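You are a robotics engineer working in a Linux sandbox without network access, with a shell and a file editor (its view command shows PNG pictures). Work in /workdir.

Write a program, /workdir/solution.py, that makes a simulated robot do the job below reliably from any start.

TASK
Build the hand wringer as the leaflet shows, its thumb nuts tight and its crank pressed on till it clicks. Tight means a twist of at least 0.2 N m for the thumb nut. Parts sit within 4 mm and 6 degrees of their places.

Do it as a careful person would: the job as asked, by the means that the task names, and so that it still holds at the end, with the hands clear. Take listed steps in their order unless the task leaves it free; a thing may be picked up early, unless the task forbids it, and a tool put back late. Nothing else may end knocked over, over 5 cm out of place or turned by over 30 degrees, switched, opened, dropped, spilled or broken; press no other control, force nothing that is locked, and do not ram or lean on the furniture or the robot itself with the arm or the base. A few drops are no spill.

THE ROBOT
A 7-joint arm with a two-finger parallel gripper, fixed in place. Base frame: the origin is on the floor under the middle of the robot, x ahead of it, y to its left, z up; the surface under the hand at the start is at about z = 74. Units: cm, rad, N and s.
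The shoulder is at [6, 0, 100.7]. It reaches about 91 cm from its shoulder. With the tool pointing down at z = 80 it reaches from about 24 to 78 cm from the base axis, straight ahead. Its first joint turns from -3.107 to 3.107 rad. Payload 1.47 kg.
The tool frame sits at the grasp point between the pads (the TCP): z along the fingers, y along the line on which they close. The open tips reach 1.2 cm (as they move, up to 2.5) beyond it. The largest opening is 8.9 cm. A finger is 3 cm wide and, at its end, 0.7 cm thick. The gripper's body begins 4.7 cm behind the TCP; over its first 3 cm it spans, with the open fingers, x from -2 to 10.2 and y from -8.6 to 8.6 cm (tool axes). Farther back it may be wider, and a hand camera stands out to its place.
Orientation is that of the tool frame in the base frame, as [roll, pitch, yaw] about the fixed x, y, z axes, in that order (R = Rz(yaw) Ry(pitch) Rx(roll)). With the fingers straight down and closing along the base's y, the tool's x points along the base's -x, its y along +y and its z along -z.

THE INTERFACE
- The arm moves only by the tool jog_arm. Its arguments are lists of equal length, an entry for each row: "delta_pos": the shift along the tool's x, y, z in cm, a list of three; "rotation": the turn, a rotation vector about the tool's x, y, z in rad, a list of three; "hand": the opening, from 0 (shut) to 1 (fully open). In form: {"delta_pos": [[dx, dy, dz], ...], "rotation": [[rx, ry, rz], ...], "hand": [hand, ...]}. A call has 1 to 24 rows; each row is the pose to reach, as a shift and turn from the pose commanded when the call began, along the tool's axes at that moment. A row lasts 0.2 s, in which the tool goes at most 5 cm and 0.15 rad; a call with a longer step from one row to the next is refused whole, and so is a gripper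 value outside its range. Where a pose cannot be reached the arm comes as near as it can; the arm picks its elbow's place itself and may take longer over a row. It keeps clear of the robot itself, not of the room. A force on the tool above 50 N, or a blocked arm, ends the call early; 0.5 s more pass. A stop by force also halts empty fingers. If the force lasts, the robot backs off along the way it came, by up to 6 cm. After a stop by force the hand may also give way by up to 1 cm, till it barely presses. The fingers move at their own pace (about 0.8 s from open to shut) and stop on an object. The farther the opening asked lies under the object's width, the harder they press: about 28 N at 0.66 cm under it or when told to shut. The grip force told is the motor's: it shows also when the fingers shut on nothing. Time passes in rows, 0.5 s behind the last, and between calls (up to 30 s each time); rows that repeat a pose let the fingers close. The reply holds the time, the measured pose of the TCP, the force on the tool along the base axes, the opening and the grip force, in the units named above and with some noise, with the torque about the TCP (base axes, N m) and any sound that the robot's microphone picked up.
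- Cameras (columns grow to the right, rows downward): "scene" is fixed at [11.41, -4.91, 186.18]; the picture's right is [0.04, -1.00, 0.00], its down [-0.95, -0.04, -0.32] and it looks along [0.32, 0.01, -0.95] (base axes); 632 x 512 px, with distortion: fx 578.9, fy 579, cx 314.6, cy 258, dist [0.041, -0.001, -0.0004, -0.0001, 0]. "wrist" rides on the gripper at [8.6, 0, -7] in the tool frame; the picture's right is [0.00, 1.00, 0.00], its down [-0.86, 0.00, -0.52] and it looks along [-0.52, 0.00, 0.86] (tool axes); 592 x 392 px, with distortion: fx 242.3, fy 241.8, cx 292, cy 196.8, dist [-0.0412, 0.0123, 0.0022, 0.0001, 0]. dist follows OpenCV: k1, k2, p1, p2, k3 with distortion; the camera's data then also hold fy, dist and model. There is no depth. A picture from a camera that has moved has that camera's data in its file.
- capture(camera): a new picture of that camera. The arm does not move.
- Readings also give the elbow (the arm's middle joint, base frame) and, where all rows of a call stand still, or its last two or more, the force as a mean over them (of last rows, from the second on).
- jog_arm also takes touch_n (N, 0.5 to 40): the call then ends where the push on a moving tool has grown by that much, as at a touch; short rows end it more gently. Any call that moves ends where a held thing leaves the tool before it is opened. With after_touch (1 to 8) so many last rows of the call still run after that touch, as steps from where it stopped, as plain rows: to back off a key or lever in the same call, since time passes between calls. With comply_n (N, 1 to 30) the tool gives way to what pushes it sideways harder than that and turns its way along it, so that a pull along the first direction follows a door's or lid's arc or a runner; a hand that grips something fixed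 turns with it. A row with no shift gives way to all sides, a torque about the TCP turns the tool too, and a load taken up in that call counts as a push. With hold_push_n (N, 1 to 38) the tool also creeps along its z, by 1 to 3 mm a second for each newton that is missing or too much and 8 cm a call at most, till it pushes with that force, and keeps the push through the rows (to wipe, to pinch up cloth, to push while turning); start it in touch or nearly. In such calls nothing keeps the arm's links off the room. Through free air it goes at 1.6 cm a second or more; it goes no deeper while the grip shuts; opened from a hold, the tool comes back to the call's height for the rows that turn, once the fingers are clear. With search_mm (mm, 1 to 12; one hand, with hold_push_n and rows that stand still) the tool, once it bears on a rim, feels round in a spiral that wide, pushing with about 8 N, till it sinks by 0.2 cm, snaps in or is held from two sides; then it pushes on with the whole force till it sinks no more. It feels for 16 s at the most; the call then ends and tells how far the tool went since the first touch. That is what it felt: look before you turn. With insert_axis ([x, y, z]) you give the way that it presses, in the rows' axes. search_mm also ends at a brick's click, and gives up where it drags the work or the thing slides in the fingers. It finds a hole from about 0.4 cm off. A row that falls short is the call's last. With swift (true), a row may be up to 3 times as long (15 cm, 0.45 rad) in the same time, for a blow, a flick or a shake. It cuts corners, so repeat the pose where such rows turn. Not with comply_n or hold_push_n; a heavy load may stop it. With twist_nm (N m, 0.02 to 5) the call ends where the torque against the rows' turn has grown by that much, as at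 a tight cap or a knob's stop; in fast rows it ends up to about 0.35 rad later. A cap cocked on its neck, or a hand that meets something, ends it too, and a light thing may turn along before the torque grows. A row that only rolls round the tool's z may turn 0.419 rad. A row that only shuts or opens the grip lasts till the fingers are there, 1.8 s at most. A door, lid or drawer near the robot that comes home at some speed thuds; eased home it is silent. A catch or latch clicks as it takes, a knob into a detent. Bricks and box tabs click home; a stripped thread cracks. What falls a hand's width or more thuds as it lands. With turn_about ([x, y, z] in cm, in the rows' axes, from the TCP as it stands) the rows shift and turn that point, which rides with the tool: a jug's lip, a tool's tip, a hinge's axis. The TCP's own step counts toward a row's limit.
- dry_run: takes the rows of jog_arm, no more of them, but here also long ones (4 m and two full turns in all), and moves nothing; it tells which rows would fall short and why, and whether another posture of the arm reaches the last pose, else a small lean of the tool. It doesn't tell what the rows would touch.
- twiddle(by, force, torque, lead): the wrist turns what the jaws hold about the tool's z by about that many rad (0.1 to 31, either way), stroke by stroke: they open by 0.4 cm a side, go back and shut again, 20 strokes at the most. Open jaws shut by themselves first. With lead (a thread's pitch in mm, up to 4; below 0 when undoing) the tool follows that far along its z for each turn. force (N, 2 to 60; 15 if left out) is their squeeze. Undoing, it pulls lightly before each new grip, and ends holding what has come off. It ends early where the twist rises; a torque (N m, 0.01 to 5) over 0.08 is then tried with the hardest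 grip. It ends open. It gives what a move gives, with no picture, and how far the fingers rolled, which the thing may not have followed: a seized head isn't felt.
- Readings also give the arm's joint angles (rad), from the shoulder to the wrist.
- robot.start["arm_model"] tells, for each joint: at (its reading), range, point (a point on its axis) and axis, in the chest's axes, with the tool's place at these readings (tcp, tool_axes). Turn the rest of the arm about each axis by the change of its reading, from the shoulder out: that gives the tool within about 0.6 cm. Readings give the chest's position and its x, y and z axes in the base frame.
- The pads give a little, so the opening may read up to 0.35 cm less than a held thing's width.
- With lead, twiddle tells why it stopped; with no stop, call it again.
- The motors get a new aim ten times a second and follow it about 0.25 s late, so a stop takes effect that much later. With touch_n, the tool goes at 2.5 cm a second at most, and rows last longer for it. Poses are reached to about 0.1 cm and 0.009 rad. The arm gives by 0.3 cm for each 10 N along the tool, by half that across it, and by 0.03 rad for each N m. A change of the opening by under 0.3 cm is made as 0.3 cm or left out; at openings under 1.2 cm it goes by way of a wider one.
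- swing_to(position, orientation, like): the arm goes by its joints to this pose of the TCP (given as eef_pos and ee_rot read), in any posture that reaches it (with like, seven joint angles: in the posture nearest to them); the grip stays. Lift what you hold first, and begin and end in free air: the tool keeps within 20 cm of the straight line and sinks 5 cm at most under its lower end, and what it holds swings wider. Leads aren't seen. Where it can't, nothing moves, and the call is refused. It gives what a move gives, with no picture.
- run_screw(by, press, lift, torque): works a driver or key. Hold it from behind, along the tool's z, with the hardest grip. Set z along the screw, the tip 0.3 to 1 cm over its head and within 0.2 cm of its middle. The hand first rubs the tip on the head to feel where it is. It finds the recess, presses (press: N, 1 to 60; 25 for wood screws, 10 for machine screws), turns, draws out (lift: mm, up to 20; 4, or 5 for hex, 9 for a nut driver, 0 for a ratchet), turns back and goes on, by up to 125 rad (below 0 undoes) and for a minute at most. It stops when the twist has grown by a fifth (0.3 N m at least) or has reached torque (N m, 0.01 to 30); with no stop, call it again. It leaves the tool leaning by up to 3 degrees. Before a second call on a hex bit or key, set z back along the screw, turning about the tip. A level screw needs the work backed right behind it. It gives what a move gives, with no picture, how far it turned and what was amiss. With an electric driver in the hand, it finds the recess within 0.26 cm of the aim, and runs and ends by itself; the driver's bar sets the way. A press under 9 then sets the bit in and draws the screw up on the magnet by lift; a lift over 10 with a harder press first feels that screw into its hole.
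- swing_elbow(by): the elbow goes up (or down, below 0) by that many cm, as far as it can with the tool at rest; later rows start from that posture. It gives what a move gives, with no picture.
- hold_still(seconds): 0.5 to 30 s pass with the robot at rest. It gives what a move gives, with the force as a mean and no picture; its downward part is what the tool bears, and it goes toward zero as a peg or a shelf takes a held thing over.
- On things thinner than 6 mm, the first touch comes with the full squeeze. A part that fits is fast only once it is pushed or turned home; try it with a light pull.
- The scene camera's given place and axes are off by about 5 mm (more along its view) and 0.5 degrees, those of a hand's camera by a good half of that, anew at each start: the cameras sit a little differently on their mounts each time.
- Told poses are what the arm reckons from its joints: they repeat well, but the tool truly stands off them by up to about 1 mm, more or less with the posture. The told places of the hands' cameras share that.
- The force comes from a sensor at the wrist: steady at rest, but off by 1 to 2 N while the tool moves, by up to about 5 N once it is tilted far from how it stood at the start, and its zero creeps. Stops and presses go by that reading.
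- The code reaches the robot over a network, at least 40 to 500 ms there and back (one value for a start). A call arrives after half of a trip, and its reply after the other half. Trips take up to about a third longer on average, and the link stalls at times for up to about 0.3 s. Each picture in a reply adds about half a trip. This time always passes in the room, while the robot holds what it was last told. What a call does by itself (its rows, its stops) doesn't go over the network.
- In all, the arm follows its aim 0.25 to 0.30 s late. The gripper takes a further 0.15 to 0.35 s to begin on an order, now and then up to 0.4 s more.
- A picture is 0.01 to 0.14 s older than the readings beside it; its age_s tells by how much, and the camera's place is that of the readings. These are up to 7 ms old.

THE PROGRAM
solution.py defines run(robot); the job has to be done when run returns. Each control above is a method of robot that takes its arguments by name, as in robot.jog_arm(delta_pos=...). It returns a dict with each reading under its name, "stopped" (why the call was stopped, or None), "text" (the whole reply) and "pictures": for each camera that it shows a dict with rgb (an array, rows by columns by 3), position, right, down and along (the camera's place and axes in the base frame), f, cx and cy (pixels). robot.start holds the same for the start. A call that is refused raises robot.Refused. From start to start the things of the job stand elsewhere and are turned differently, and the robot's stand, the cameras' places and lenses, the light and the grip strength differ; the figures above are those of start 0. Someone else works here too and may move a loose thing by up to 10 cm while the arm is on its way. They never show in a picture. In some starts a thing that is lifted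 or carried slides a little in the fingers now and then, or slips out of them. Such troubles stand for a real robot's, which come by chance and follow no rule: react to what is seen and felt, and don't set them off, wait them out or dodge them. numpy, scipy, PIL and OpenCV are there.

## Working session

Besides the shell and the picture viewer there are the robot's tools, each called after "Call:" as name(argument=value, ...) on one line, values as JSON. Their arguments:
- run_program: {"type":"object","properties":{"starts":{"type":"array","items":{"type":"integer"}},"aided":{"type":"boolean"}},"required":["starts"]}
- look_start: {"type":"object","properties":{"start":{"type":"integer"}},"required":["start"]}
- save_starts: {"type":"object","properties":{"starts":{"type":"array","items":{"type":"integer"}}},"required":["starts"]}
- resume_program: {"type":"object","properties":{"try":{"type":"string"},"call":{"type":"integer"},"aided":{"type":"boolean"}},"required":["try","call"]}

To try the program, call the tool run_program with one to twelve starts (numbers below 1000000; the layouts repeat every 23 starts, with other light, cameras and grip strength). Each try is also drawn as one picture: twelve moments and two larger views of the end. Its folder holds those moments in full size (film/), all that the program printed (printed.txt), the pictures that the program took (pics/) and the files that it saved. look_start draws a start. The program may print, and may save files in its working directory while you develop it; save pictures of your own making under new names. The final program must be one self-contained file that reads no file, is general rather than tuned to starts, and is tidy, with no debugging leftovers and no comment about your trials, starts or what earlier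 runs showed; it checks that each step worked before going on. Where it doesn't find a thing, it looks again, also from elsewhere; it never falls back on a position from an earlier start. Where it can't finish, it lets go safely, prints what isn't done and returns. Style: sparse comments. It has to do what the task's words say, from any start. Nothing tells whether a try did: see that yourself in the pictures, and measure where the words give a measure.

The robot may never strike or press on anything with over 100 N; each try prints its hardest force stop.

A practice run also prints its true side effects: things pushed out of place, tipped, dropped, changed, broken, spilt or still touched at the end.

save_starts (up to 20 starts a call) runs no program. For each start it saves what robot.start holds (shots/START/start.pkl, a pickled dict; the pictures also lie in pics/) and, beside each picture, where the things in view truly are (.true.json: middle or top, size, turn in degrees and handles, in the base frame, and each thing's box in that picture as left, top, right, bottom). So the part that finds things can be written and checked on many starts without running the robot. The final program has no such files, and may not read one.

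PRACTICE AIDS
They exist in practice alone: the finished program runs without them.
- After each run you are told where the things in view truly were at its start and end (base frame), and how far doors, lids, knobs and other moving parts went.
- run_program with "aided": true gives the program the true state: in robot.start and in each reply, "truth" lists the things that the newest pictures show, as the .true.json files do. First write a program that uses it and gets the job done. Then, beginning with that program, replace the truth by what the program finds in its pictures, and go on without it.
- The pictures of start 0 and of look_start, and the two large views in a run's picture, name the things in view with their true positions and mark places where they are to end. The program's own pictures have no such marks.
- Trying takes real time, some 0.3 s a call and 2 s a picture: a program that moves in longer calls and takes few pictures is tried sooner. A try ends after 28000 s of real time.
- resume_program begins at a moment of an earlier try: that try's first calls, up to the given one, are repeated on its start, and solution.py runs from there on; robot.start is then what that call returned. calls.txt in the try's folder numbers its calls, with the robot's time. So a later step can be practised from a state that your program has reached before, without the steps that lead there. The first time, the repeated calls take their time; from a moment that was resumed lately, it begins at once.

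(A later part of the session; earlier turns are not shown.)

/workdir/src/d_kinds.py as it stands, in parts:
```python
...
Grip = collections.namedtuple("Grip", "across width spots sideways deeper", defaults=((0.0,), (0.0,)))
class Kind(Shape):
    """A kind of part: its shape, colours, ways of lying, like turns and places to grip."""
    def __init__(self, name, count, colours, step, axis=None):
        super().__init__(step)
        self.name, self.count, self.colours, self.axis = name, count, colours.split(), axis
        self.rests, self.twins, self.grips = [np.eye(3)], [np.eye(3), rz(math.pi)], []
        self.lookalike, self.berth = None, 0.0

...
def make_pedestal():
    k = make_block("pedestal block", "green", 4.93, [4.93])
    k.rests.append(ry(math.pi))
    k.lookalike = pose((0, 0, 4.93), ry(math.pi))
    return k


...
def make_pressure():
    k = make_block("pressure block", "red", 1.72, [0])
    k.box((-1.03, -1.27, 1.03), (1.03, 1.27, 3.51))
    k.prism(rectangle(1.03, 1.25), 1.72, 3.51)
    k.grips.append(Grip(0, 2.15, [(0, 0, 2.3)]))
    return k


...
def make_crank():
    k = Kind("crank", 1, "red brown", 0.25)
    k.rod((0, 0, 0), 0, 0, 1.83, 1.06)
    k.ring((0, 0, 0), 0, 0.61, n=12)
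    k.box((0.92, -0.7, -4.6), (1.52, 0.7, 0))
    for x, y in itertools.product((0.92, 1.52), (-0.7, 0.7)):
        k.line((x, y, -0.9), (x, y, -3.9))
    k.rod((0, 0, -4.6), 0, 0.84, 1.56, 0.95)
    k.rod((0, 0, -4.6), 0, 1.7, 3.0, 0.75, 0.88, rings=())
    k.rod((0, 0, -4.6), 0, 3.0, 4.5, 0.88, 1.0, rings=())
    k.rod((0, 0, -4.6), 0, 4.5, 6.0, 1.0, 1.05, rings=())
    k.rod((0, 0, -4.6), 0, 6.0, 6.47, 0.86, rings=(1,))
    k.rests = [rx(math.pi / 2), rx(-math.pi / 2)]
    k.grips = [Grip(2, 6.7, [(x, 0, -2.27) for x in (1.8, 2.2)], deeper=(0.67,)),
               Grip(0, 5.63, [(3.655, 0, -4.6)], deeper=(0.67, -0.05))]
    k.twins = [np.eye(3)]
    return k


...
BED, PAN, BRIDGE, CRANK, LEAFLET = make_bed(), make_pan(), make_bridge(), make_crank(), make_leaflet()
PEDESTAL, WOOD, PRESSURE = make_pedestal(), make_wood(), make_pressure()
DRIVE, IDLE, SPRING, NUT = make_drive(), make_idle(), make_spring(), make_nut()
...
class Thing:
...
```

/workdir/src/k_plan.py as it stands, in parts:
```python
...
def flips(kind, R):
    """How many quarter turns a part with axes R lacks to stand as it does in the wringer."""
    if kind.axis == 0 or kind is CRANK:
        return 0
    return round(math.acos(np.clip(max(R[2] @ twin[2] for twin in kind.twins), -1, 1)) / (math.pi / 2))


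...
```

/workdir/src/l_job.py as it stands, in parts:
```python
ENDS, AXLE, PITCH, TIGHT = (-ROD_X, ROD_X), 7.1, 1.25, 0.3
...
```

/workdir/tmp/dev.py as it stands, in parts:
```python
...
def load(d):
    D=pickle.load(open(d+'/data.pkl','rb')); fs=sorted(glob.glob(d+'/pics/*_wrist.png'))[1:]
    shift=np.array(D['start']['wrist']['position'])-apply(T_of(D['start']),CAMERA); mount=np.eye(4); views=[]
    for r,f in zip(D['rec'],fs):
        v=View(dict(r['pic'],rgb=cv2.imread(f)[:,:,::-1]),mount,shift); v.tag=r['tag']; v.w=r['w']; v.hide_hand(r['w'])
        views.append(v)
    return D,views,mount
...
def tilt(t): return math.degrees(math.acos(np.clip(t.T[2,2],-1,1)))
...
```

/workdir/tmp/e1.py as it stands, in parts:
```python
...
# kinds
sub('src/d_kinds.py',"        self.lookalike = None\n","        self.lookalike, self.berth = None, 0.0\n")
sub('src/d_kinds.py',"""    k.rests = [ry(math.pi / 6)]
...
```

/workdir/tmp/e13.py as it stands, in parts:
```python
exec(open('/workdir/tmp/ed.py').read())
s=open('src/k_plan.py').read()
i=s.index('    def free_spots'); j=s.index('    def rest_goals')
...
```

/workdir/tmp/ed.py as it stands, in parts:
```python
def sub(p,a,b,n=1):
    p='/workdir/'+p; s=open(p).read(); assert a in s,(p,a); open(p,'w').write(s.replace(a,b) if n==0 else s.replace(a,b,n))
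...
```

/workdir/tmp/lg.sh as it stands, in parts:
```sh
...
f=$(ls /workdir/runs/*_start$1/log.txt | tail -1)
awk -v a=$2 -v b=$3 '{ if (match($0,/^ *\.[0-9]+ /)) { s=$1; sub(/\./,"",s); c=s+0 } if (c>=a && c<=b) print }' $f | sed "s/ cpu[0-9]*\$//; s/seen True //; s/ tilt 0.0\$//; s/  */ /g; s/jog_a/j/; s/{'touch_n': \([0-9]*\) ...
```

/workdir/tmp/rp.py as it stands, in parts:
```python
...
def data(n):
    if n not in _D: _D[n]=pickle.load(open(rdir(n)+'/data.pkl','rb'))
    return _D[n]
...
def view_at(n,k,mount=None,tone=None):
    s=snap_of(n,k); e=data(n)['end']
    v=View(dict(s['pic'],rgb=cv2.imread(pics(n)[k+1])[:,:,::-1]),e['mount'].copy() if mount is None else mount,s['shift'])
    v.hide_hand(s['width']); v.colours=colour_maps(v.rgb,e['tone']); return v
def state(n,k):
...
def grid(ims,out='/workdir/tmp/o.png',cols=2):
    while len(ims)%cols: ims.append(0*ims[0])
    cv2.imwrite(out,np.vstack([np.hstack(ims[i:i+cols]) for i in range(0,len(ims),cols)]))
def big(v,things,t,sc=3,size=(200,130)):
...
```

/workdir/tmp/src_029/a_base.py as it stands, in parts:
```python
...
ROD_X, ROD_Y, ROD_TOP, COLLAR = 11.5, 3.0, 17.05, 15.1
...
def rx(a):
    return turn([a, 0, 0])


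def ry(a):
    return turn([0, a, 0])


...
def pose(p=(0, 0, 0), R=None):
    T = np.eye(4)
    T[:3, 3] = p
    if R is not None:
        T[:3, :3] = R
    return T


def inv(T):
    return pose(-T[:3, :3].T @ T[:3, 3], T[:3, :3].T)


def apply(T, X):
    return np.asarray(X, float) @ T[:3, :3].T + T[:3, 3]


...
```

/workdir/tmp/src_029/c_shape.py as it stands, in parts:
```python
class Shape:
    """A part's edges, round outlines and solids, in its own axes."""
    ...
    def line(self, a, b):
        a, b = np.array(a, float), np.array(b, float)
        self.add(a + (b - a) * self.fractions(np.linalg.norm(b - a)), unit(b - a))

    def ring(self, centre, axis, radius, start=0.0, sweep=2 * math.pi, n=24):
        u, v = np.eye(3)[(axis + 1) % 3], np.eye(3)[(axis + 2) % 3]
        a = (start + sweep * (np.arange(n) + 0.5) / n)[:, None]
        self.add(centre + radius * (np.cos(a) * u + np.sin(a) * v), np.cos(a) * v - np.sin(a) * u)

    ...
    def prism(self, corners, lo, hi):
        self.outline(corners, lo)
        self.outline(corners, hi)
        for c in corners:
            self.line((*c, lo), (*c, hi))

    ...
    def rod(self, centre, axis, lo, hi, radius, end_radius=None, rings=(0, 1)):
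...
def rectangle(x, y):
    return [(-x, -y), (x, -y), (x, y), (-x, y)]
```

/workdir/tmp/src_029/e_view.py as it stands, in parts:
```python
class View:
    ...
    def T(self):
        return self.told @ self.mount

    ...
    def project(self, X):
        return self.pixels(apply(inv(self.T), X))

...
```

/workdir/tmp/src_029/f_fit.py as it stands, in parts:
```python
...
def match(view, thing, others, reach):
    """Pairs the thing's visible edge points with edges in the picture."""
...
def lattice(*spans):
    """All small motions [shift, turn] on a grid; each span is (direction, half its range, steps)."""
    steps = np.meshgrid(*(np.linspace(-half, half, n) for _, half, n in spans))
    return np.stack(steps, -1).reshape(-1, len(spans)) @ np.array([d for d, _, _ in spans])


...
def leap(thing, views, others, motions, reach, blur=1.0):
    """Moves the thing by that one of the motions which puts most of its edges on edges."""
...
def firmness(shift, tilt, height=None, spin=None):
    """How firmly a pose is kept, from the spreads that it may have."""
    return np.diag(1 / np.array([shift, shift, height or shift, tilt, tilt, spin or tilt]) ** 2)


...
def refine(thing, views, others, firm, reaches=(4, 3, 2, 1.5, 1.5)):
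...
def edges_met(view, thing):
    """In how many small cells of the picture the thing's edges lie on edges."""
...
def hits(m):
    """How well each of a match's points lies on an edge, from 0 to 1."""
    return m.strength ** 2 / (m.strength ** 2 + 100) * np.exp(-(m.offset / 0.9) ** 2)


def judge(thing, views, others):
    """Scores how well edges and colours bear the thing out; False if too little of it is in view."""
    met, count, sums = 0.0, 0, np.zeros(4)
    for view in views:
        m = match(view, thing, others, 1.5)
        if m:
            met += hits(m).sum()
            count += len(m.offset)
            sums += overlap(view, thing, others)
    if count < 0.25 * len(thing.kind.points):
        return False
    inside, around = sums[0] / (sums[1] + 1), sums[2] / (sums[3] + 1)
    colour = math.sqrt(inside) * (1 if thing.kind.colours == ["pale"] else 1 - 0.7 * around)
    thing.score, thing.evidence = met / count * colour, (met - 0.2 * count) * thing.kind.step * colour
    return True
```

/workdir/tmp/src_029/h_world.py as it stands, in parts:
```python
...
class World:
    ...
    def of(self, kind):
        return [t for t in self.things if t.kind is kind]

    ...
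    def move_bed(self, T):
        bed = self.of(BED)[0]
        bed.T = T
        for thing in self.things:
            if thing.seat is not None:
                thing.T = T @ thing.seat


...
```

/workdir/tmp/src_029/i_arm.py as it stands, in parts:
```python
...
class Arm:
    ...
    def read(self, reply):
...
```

```bash
cd /workdir && cat tmp/exp1.py | head -50; ls runs | tail -24; cat src/e_view.py | sed -n 1,62p; cat src/g_find.py | sed -n 50,87p
```

```text
def _run(robot):
    job=Job(robot); arm=job.arm
    job.sight.survey(); job.choose_end()
    for kind,seat,offs in ((BRIDGE,STEPS[13][1],[(0,0,0),(0,.12,0),(0,-.12,0),(.1,0,0),(-.22,0,0),(0,0,.008),(0,.06,-.008),(0,.25,0),(.2,0,0),(.05,.1,0),(.05,-.15,0.004),(-.1,-.2,0)]),(PEDESTAL,STEPS[1][1],[(.3,0,0),(0,-.35,0)])):
      for _ in range(4):
       try:
        job.recover()
        thing=job.find(kind); plan=job.planner.plan(thing,job.planner.seat_goals(kind,seat),True); job.pick(thing,plan[0]); put=plan[1]
        meet=ROD_TOP-seat[2,3]; rise=rise_for(kind,seat)
        while offs:
            o=offs[0]
            put=job.line_up(seat,put,rise*UP); T=moved(put.goal@pose(R=rz(o[2]))@arm.grasp,job.bed.T[:3,:2]@o[:2])
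            arm.line(moved(T,UP*(meet+.4)),rest=2); out=[]
            for i in range(4):
                if i: job.wiggle(0.3 if kind is BRIDGE else .2); out.append('w%.2f F%s'%(meet-(arm.T-T)[2,3],arm.force))
                ok=arm.line(moved(T,UP*(meet-2)),step=.12,rest=1,touch_n=6 if i else 9); out.append('%.2f'%(meet-(arm.T-T)[2,3]))
                if meet-(arm.T-T)[2,3]>1.6: break
            offs.pop(0)
            L('EXP',kind.name,o,ok,*out)
            arm.line(moved(arm.aim,UP*(rise-(arm.aim-T)[2,3])),step=1.0)
        job.lay_aside(); break
       except Lost as e: job.lost=e.thing
       except Trouble: pass
    job.leave()
021_start265
021_start268
022_start257
023_start7
024_start265
025_start266
025_start267
025_start288
026_start266
027_start269
028_start269
029_start269
030_start270
030_start271
030_start272
030_start273
030_start274
030_start275
030_start276
030_start283
030_start287
030_start289
030_start291
030_start292


class View:
    """A picture with its camera. `mount` corrects the told place of the camera."""

    def __init__(self, picture, mount, shift):
        self.rgb = np.asarray(picture["rgb"], np.float32)
        u, _, vt = np.linalg.svd(np.array([picture["right"], picture["down"], picture["along"]], float).T)
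        self.told = pose(np.asarray(picture["position"], float) - shift, u @ vt)
        self.tool = self.told @ inv(LENS)
        self.K = np.array([[picture["f"], 0, picture["cx"] - 0.5],
                           [0, picture.get("fy", picture["f"]), picture["cy"] - 0.5], [0, 0, 1.0]])
        self.dist = np.array(picture.get("dist", np.zeros(5)), float)
        self.mount = mount
        self.height, self.width = self.rgb.shape[:2]
        self.free = np.ones((self.height, self.width), bool)
        self.colours = None

    @property
    def T(self):
        return self.told @ self.mount

    @property
    def eye(self):
        return self.T[:3, 3]

    def hide_hand(self, opening):
        balls = hand_balls(round(opening, 1))
        balls = balls[(balls[:, 0] < 1.6) & (balls[:, 2] > -6.5) & (np.abs(balls[:, 1]) > opening / 2 - 0.1)]
        Q = apply(inv(LENS @ self.mount), balls[:, :3])
        ahead = Q[:, 2] > 1.5
        Q, radii = Q[ahead], balls[ahead, 3]
        mask = np.ones(self.free.shape, np.uint8)
        for centre, radius in zip(self.pixels(Q), (radii + 0.15) * self.K[0, 0] / Q[:, 2] + 1):
            cv2.circle(mask, tuple(np.rint(centre).astype(int).tolist()), int(radius), 0, -1)
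        self.free = cv2.morphologyEx(mask, cv2.MORPH_OPEN, np.ones((9, 9), np.uint8)) > 0
        self.free[int(0.9 * self.height):] = False

    def pixels(self, Q):
        z = np.maximum(Q[..., 2], 1e-3)
        x, y = np.clip(Q[..., 0] / z, -2, 2), np.clip(Q[..., 1] / z, -2, 2)
        k1, k2, p1, p2, k3 = self.dist
        r2 = x * x + y * y
        f = 1 + r2 * (k1 + r2 * (k2 + r2 * k3))
        u = x * f + 2 * p1 * x * y + p2 * (r2 + 2 * x * x)
        v = y * f + p1 * (r2 + 2 * y * y) + 2 * p2 * x * y
        return np.stack([u * self.K[0, 0] + self.K[0, 2], v * self.K[1, 1] + self.K[1, 2]], -1)

    def project(self, X):
        return self.pixels(apply(inv(self.T), X))

    def rays(self, uv):
        xy = cv2.undistortPoints(np.asarray(uv, float).reshape(-1, 1, 2), self.K, self.dist).reshape(-1, 2)
        return np.c_[xy, np.ones(len(xy))] @ self.T[:3, :3].T

    def on_level(self, uv, z):
        d, eye = self.rays(uv), self.T[:3, 3]
        return eye + d * ((z - eye[2]) / np.minimum(d[:, 2:], -1e-3))

    def inside(self, uv, border=4):
        ok = ((uv[..., 0] >= border) & (uv[..., 0] < self.width - border)
              & (uv[..., 1] >= border) & (uv[..., 1] < self.height - border))
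            self.layers[index] = (ndimage.gaussian_filter((edges / total).astype(np.complex64), 0.7).ravel(),
                                  (colours / total[..., None]).astype(np.float16).reshape(-1, len(COLOURS)))
        return self.layers[index]

    def gather(self, cells, X, yaw, value):
        shifts = np.rint(X @ rz(yaw).T[:, :2] / self.cell).astype(int) @ [1, self.xy.shape[1]]
        heights = np.rint((X[:, 2] - TABLE) / 0.3).astype(int)
        return sum(value(h, heights == h, cells[:, None] + shifts[heights == h]) for h in np.unique(heights)) / len(X)

    def guesses(self, kind, level, allowed, most):
        """The likeliest poses of a kind lying at `level` in the allowed cells, with their merits."""
        found = []
        if kind is SPRING:
            dark = (tint(self.layer(0)[1], kind) > 0.4) | ~self.layer(0)[1].any(1)
            allowed = allowed & ~ndimage.grey_opening(dark.reshape(allowed.shape), int(3.5 / self.cell))
        paint = functools.lru_cache(maxsize=None)(lambda h: tint(self.layer(h)[1], kind))
        for R, span, X, angles, face in postures(kind):
            X, face = X + level * UP, face + level * UP
            broad = ndimage.uniform_filter(paint(round((np.median(face[:, 2]) - TABLE) / 0.3)).reshape(allowed.shape),
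                                           max(3, int(0.5 * kind.radius / self.cell)))
            cells = np.flatnonzero(allowed & (broad > 0.2))
            best, best_yaw = np.zeros(len(cells)), np.zeros(len(cells))
            for yaw in np.arange(0, span + 1e-6, min(0.2, 2 * self.cell / np.linalg.norm(X[:, :2], axis=1).max())):
                colour = self.gather(cells, face, yaw, lambda h, _, at: paint(h).take(at, mode="clip").sum(1))
                some = np.flatnonzero(colour > 0.3)
                spin = -np.exp(-2j * (angles + yaw)).astype(np.complex64)
                edge = self.gather(cells[some], X, yaw,
                                   lambda h, i, at: (self.layer(h)[0].take(at, mode="clip") @ spin[i]).real)
                merit = edge * np.sqrt(colour[some])
                better = merit > best[some]
                best[some[better]], best_yaw[some[better]] = merit[better], yaw
            spots = self.xy.reshape(-1, 2)[cells]
            for _ in range(most):
                if len(cells) and best.max() > 0.06:
                    i = best.argmax()
                    found.append((best[i], kind.resting(rz(best_yaw[i]) @ R, spots[i], level)))
                    best[np.linalg.norm(spots - spots[i], axis=1) < 0.5 * kind.radius] = 0
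        return found
```

```bash
cd /workdir && export OMP_NUM_THREADS=1 OPENBLAS_NUM_THREADS=1 && cat > tmp/t54.py <<'EOF'
__name__='x'
exec(open('/workdir/tmp/rp.py').read())
k=Kind("stub",1,"pale",0.12,axis=0); k.rod((0,0,0),0,13.0,16.2,0.5,rings=(1,)); k.rod((0,0,0),0,14.28,COLLAR,0.85)
ims=[]
for n in (292,271,275,276,287,289,270,272,273,274,291,283):
    S=[s for s in data(n)['snaps'] if s['todo']==1]; bed0=[x[1] for x in S[0]['things'] if x[0]=='bed'][0]
    S=[s for s in S if s['by']=='line_up'][:3]; out=[]
    for i,s in enumerate(S):
        job=state(n,s['n']); v=view_at(n,s['n']); job.world.move_bed(bed0); job.arm.load.T=v.tool@inv(job.arm.grasp)
        others=[t for t in job.world.things if t.kind is not DRIVE]
        t=Thing(k,bed0@pose((0,0,AXLE))); x,y=(np.r_[bed0[:3,j],0,0,0] for j in (0,1))
        leap(t,[v],others,lattice((x,.6,13),(y,.6,13)),16)
        refine(t,[v],others,firmness(.2,1e-4,.01),(3,2,1.5,1.5))
        m=match(v,t,others,1.5)
        out.append('%s h%.2f n%d'%(apply(inv(bed0),t.T[:3,3])[:2],hits(m).mean(),len(m.offset)) if m else 'none')
        if i==0: ims.append(big(v,others+[t],t,4,(74,74)))
    print(n,*out)
grid(ims,cols=4)
EOF
python3 tmp/t54.py 2>&1 | tail -14
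```

```text
292 [ 0.04 -0.09] h0.59 n74 [ 0.01 -0.12] h0.63 n76 [ 0.01 -0.12] h0.56 n80
271 [-0.41  0.08] h0.36 n63 [-0.53  0.02] h0.39 n66 [-0.43 -0.  ] h0.37 n54
275 [-0.43 -0.2 ] h0.57 n65 [-0.34 -0.1 ] h0.53 n61 [-0.55 -0.21] h0.61 n57
276 [-0.33 -0.09] h0.54 n65 [-0.32 -0.01] h0.59 n48 [-0.53  0.01] h0.52 n53
287 [-0.7  -0.32] h0.41 n71 [-0.68 -0.32] h0.41 n69 [-0.73 -0.33] h0.48 n72
289 [0.23 0.12] h0.56 n78 [0.09 0.  ] h0.54 n80
270 [-0.09  0.47] h0.27 n56 [ 0.08 -0.17] h0.32 n66
272 [-0.28  0.  ] h0.55 n37 [-0.05 -0.  ] h0.47 n38
273 [-0.01 -0.28] h0.53 n41 [-0.25 -0.3 ] h0.63 n35
274 [ 0.05 -0.05] h0.66 n21 [0.1  0.63] h0.36 n49
291 [-0.11  0.07] h0.47 n33 none
283 [-0.25  0.01] h0.62 n60 [-0.21  0.01] h0.69 n55
```

View /workdir/tmp/o.png

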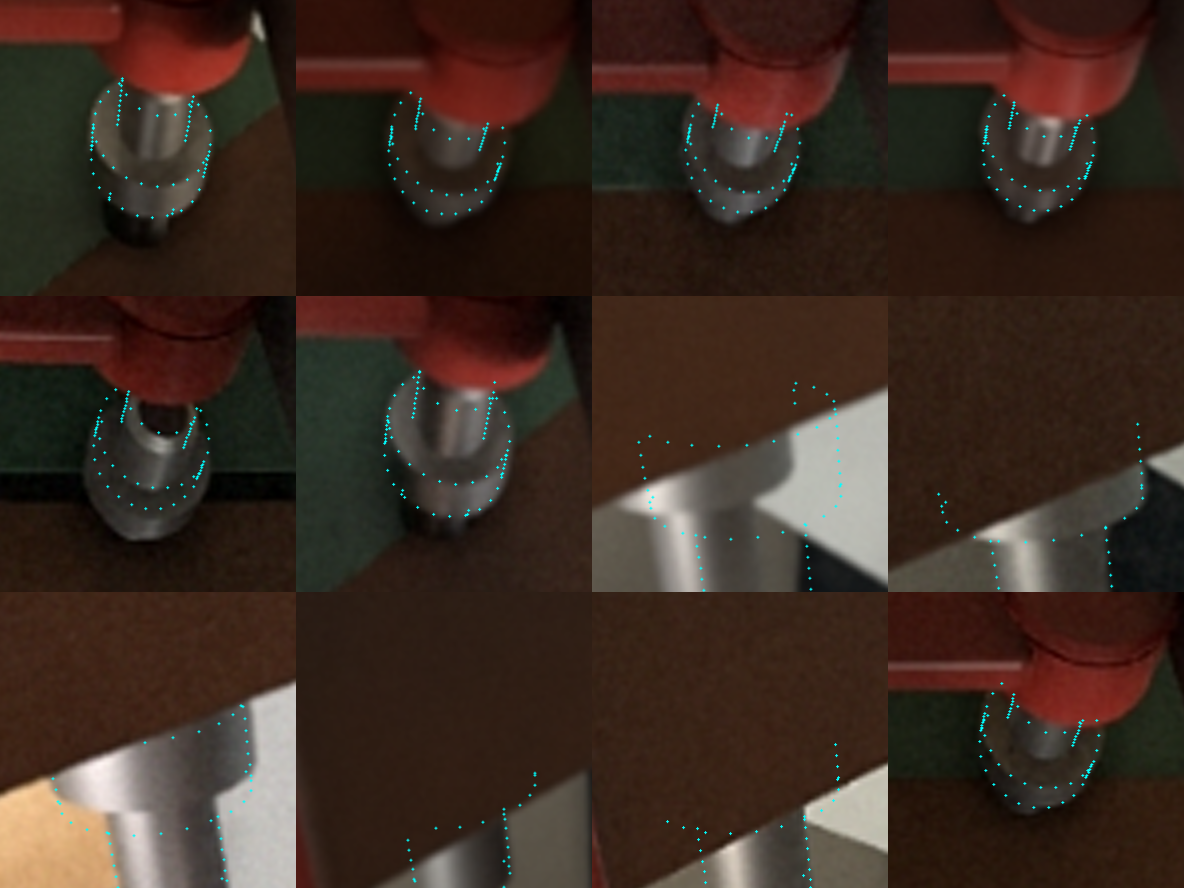

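```bash
cd /workdir && export OMP_NUM_THREADS=1 OPENBLAS_NUM_THREADS=1 && awk '/^STEP pedestal/{n++} /^STEP drive/{n=0} n==2' runs/030_start287/log.txt | grep -E "snap|look|plan|check_seat|> set" | sed 's/ cpu[0-9]*$//' | awk '/snap #/{printf "%s ", $2; next} {print}' | cut -c1-150; cat > tmp/t55.py <<'EOF'
__name__='x'
exec(open('/workdir/tmp/rp.py').read())
ims=[]
for k in (33,34,38,39,42,43):
    job=state(287,k+1 if k in(33,38) else k); v=view_at(287,k)
    j2=state(287,{33:35,34:35,38:40,39:40}.get(k,k))
    t=[t for t in j2.world.of(PEDESTAL) if t.seat is None or k==43][-1]
    ims.append(big(v,j2.world.things,t,3,(130,110)))
grid(ims,cols=3)
EOF
python3 tmp/t55.py 2>&1 | tail
```

```text
 look at pedestal block [29.68 -8.11 75.95] yaw 172.2 tilt 90.1 s0.47 terr [-0.22 -0.11  0.35] tilt 101.0
#33 #34  look pedestal block [29.91 -8.06 75.71] yaw 176.6 tilt 100.6 s0.72 terr [ 0.01 -0.06  0.11] tilt 101.0
 plan NONE
 plan NONE
 plan 2.1+9.0 w8.2/8.9/8.9 l2/12 p[0.  0.  2.5] drop 0.0
#35 #36  > set_down
#37  look at pedestal block [47.97 25.98 75.2 ] yaw -85.4 tilt 90.1 s0.78 terr [ 0.07 -0.02 -3.8 ] tilt 90.0
#38 #39  look pedestal block [47.98 25.98 75.24] yaw 65.5 tilt 89.9 s0.67 terr [ 0.08 -0.02  0.14] tilt 90.0
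 plan 6.4+0.8 w8.2/8.9/8.9 l-45/45 p[-0.2  0.   4.7] drop 0.0
#40 #41 #42 #43 #44 #45   check_seat True seen True s0.58 d[-0.05 -0.01 -0.07] a[ 0.34 -0.45 -0.25] terr [ 0.04  0.   -0.03] tilt 180.0
```

View /workdir/tmp/o.png

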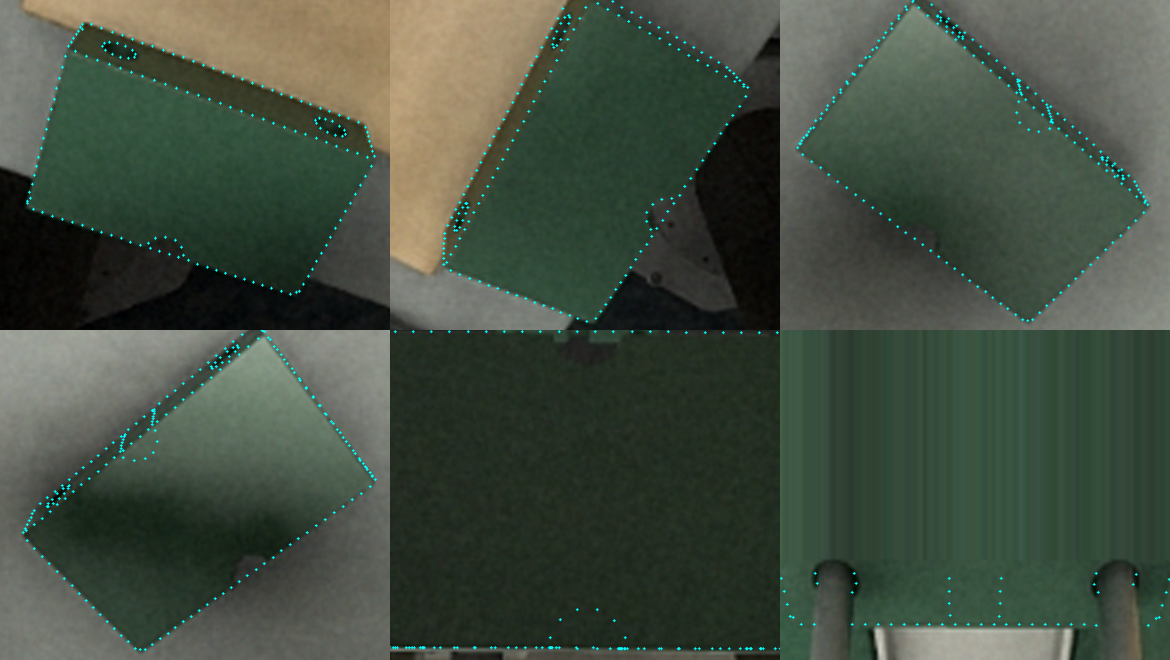

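```bash
cd /workdir && export OMP_NUM_THREADS=1 OPENBLAS_NUM_THREADS=1 && cat > tmp/t56.py <<'EOF'
__name__='x'
exec(open('/workdir/tmp/rp.py').read())
N=Shape(0.15); h=4.93
for side in (-1,1): N.line((-1.0,side*.56,h),(1.0,side*.56,h)); N.ring((side*1.08,0,h),0,.56,math.pi+.25,math.pi-.5,n=10)
K=copy.copy(PEDESTAL); K.points,K.tangents=N.points,N.tangents
def notch(T,views,others,thr=36):
    t=Thing(K,T); tot=0; wt=0
    for v in views:
        m=match(v,t,others,1.5)
        if not m: continue
        uv=m.pixel; d=np.linalg.norm(uv[:,None]-uv,axis=2); w=1/(d<2.5).sum(1)
        full=copy.copy(PEDESTAL); S=Shape(.1); S.prism(rectangle(1.08,4.17),0,h); P=v.project(apply(T,S.points))
        w=w*(np.linalg.norm(uv[:,None]-P,axis=2).min(1)>2.0)
        hit=m.strength**2/(m.strength**2+thr)*np.exp(-(m.offset/1.2)**2)
        tot+=w@(hit-.25); wt+=w.sum()
    return tot,wt
for d in sorted(glob.glob('/workdir/runs/0[23]*/data.pkl')):
    n=d.split('/')[-2]
    try: D=data(n)
    except Exception as e: continue
    S=D['snaps']
    for i,s in enumerate(S):
        if s['by']!='confirm' or s.get('todo') not in (17,18): continue
        try: job=state(n,s['n'])
        except Exception as e: break
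        c=[t for t in job.world.of(PEDESTAL) if t.seat is None]
        if not c: continue
        t=min(c,key=lambda t:np.linalg.norm(t.middle-job.arm.T[:3,3]))
        if np.linalg.norm(t.middle-job.arm.T[:3,3])>12: continue
        views=[view_at(n,x['n']) for x in S[i-2:i]]; others=[o for o in job.world.things if o is not t]
        a,b=Thing(PEDESTAL,t.T),Thing(PEDESTAL,t.T@PEDESTAL.lookalike)
        if not(judge(a,views,others) and judge(b,views,others)): continue
        print(n[:3]+n[9:],s['n'],'t%.0f'%tilt(t),'ev %.1f %.1f'%(a.evidence,b.evidence),'n %.1f/%.0f %.1f/%.0f'%(*notch(a.T,views,others),*notch(b.T,views,others)),end=' | ' if i%2 else '\n')
EOF
python3 tmp/t56.py 2>&1 | tr '|' '\n' | sed 's/^ //' | sort -k3,3 -s | awk 'NF' | awk '$3!="t0"||($8+0)-($9+0)<4' | head -50; echo; python3 tmp/t56.py 2>&1 | tr '|' '\n' | grep -c ev
```

```text
021259 24 t1 ev 47.9 44.1 n 9.7/16 0.0/0
030287 35 t101 ev 56.7 55.4 n 4.2/7 1.2/14 
021264 52 t8 ev 58.6 50.6 n 11.8/17 -0.0/1
030287 40 t90 ev 58.0 58.7 n 0.6/8 3.4/7

59
```

```bash
cd /workdir && export OMP_NUM_THREADS=1 OPENBLAS_NUM_THREADS=1 && python3 - <<'EOF'
s=open('/workdir/tmp/t56.py').read()
s=s.replace("for d in sorted(","""A=Shape(); 
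for side in (-1,1): A.ring((side*1.08,0,h),0,.56,math.pi+.35,math.pi-.7,n=12)
K2=copy.copy(PEDESTAL); K2.points,K2.tangents=A.points,A.tangents
def em(T,views,k): return sum(edges_met(v,Thing(k,T)) for v in views)
R=[]
for d in sorted(""")
i=s.index("        print(n[:3]")
s=s[:i]+"""        R.append((tilt(t)>20,n[:3]+n[9:],a.evidence-b.evidence,notch(a.T,views,others)[0]-notch(b.T,views,others)[0],em(a.T,views,K)-em(b.T,views,K),em(a.T,views,K2),em(b.T,views,K2)))
U=np.array([r[2:] for r in R if not r[0]]); print(len(U),'min',U.min(0),'med',np.median(U,0),'max',U.max(0), 'arc diff min',(U[:,3]-U[:,4]).min())
for r in R:
    if r[0]: print(r[1],np.array(r[2:]))
"""
open('/workdir/tmp/t56.py','w').write(s)
EOF
python3 tmp/t56.py 2>&1 | tail; for d in runs/02[1-5]_start*/log.txt runs/030_start*/log.txt; do awk '/^STEP/{s=$2} /lower (True|False)/{if (s=="bridge"||s=="drive"||s=="idle"||s=="drip") {z=$(NF-1); sub(/\]/,"",z); if (z=="") z=$(NF-2); print s, z}}' $d; done | sort -k1,1 -k2,2n | awk '{a[$1]=a[$1]" "$2} END{for(k in a) print k, a[k]}'
```

```text
57 min [ 3.83  8.71 30.71  8.59  0.72] med [ 6.45 11.2  39.7  11.88  4.46] max [ 8.69 12.33 46.08 15.42  8.17] arc diff min 3.3279953630983545
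030287 [ 1.34  2.92 -1.3   8.13  2.51]
030287 [-0.65 -2.75 -0.65  2.95  7.67]
drive  -0.16 -0.06 -0.05 -0.05 -0.05 -0.05 -0.02 -0.02 -0.02 -0.01 -0.01 0. 0.01 0.01 0.01 0.02 0.02 0.02 0.02 0.03 0.03 0.04 0.04 0.04 0.06 0.31
drip  -0.09 -0.02 -0.01 -0.01 0.01 0.04 0.05 0.05 0.05 0.06 0.06 0.06 0.06 0.07 0.07 0.08 0.08 0.08 0.1 0.1 0.11 0.17 0.25 0.29 0.3 0.3 0.66
idle  -0.15 -0.12 -0.09 -0.07 -0.07 -0.06 -0.05 -0.05 -0.04 -0.03 -0.02 -0.02 -0.02 -0.01 -0.01 0.01 0.02 0.02 0.02 0.02 0.04 0.04 0.04 0.32
bridge  -0.01 0. 0.02 0.03 0.05 0.08 0.08 0.08 0.09 0.1 0.1 0.11 0.11 0.12 0.14 0.15 0.19 0.23 0.24 0.25 0.3 0.33 0.34 0.34 0.46 0.5 0.68 0.72 0.75 0.8 0.81 0.86 0.93 1.66 1.73 1.97 2.01 2.04 2.07
```

```bash
cd /workdir && export OMP_NUM_THREADS=1 OPENBLAS_NUM_THREADS=1 && sed -n 1,24p src/g_find.py && cat > tmp/e14.py <<'EOF'
exec(open('/workdir/tmp/ed.py').read())
# kinds
sub('src/d_kinds.py','self.lookalike, self.berth = None, 0.0','self.lookalike, self.marks, self.berth = None, None, 0.0')
sub('src/d_kinds.py','''    k.lookalike = pose((0, 0, 4.93), ry(math.pi))
''','''    k.lookalike, k.marks = pose((0, 0, 4.93), ry(math.pi)), Shape()
    for x in (-1.08, 1.08):
        k.marks.ring((x, 0, 4.93), 0, 0.56, math.pi + 0.35, math.pi - 0.7, n=12)
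    k.marks.boxes = k.boxes
''')
sub('src/d_kinds.py','''    k.grips.append(Grip(0, 2.15, [(0, 0, 2.3)]))
''','''    k.rests.append(ry(math.pi))
    k.grips.append(Grip(0, 2.15, [(0, 0, 2.3)]))
''')
sub('src/d_kinds.py','k.rests = [rx(math.pi / 2), rx(-math.pi / 2)]','k.rests = [rx(math.pi / 2), rx(-math.pi / 2), ry(-1.386)]')
sub('src/d_kinds.py','for x in (1.8, 2.2)], deeper','for x in (1.4, 1.8, 2.2)], deeper')
sub('src/k_plan.py','''    if kind.axis == 0 or kind is CRANK:
        return 0
''','''    if kind.axis == 0 or kind is CRANK:
        return round(abs(R[2, 0]))
''')
sub('src/f_fit.py','''    thing.score, thing.evidence = met / count * colour, (met - 0.2 * count) * thing.kind.step * colour
''','''    thing.score, thing.evidence = met / count * colour, (met - 0.2 * count) * thing.kind.step * colour
    if thing.kind.marks:
        thing.evidence += 1.5 * colour * sum(edges_met(view, Thing(thing.kind.marks, thing.T)) for view in views)
''')
EOF
grep -n "class Thing" src/*.py; grep -n "def tint" -A6 src/e2_colour.py
```

```text
@functools.lru_cache(maxsize=None)
def postures(kind):
    """Each way of lying, with the span of yaws to try and its edges and face as seen from above."""
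    found = []
    for rest in kind.rests + [ry(0.47)] * (kind is NUT):
        upright = kind.axis is not None and abs(rest[2, kind.axis]) > 0.9
        alike = upright or any(np.allclose(rest @ twin, rz(math.pi) @ rest) for twin in kind.twins)
        for R in [rest] if alike else [rest, rz(math.pi) @ rest]:
            model = Thing(kind, kind.resting(R, (0, 0), 0))
            points, tangents = kind.edges(apply(inv(model.T), 1000 * UP))
            X, tangents = apply(model.T, points), tangents @ R.T
            top = np.isinf(model.entry(X + 0.5 * UP, np.tile(UP, (len(X), 1)), 0.03)) | (kind is LEAFLET)
            top = np.flatnonzero(top & (np.abs(tangents[:, 2]) < 0.9))
            top = top[np.linspace(0, len(top) - 1, min(len(top), 48)).astype(int)]
            lo, hi = X[top].min(0), X[top].max(0)
            face = lo + (hi - lo) * np.random.default_rng(0).random((200, 3))
            face[:, 2] = 50
            face[:, 2] -= model.entry(face, np.tile(-UP, (200, 1)), -0.1)
            found.append((R, 0.0 if upright else math.pi, X[top], np.arctan2(tangents[top, 1], tangents[top, 0]),
                          face[np.isfinite(face[:, 2])][:20]))
    return found

src/d_kinds.py:227:class Thing:
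41:def tint(maps, kind):
42-    return np.minimum(sum(maps[..., COLOURS.index(c)].astype(np.float32) for c in kind.colours), 1)
```

```bash
cd /workdir && ls && wc -l src/* && cat tmp/e14.py && cat tmp/mk.sh tmp/ed.py
```

```text
exp
pics
runs
shots
solution.py
src
start0
tmp
    99 src/a_base.py
    74 src/b_kin.py
   101 src/c_shape.py
   250 src/d_kinds.py
    42 src/e2_colour.py
    88 src/e_view.py
   214 src/f_fit.py
    87 src/g_find.py
   179 src/h_world.py
   190 src/i_arm.py
   240 src/j_sight.py
   265 src/k_plan.py
   375 src/l_job.py
  2204 total
exec(open('/workdir/tmp/ed.py').read())
# kinds
sub('src/d_kinds.py','self.lookalike, self.berth = None, 0.0','self.lookalike, self.marks, self.berth = None, None, 0.0')
sub('src/d_kinds.py','''    k.lookalike = pose((0, 0, 4.93), ry(math.pi))
''','''    k.lookalike, k.marks = pose((0, 0, 4.93), ry(math.pi)), Shape()
    for x in (-1.08, 1.08):
        k.marks.ring((x, 0, 4.93), 0, 0.56, math.pi + 0.35, math.pi - 0.7, n=12)
    k.marks.boxes = k.boxes
''')
sub('src/d_kinds.py','''    k.grips.append(Grip(0, 2.15, [(0, 0, 2.3)]))
''','''    k.rests.append(ry(math.pi))
    k.grips.append(Grip(0, 2.15, [(0, 0, 2.3)]))
''')
sub('src/d_kinds.py','k.rests = [rx(math.pi / 2), rx(-math.pi / 2)]','k.rests = [rx(math.pi / 2), rx(-math.pi / 2), ry(-1.386)]')
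sub('src/d_kinds.py','for x in (1.8, 2.2)], deeper','for x in (1.4, 1.8, 2.2)], deeper')
sub('src/k_plan.py','''    if kind.axis == 0 or kind is CRANK:
        return 0
''','''    if kind.axis == 0 or kind is CRANK:
        return round(abs(R[2, 0]))
''')
sub('src/f_fit.py','''    thing.score, thing.evidence = met / count * colour, (met - 0.2 * count) * thing.kind.step * colour
''','''    thing.score, thing.evidence = met / count * colour, (met - 0.2 * count) * thing.kind.step * colour
    if thing.kind.marks:
        thing.evidence += 1.5 * colour * sum(edges_met(view, Thing(thing.kind.marks, thing.T)) for view in views)
''')
cd /workdir; if [ "$1" = final ]; then cat src/*.py > solution.py; else cat src/*.py tmp/wrap.py > solution.py; fi; python3 -c "import runpy; runpy.run_path('solution.py')" && echo ok; rm -f log.txt; python3 -m pyflakes solution.py 2>/dev/null | head
def sub(p,a,b,n=1):
    p='/workdir/'+p; s=open(p).read(); assert a in s,(p,a); open(p,'w').write(s.replace(a,b) if n==0 else s.replace(a,b,n))
def between(p,a,b,new):
    p='/workdir/'+p; s=open(p).read(); i=s.index(a); j=s.index(b,i+1) if b else len(s); open(p,'w').write(s[:i]+new+s[j:])
```

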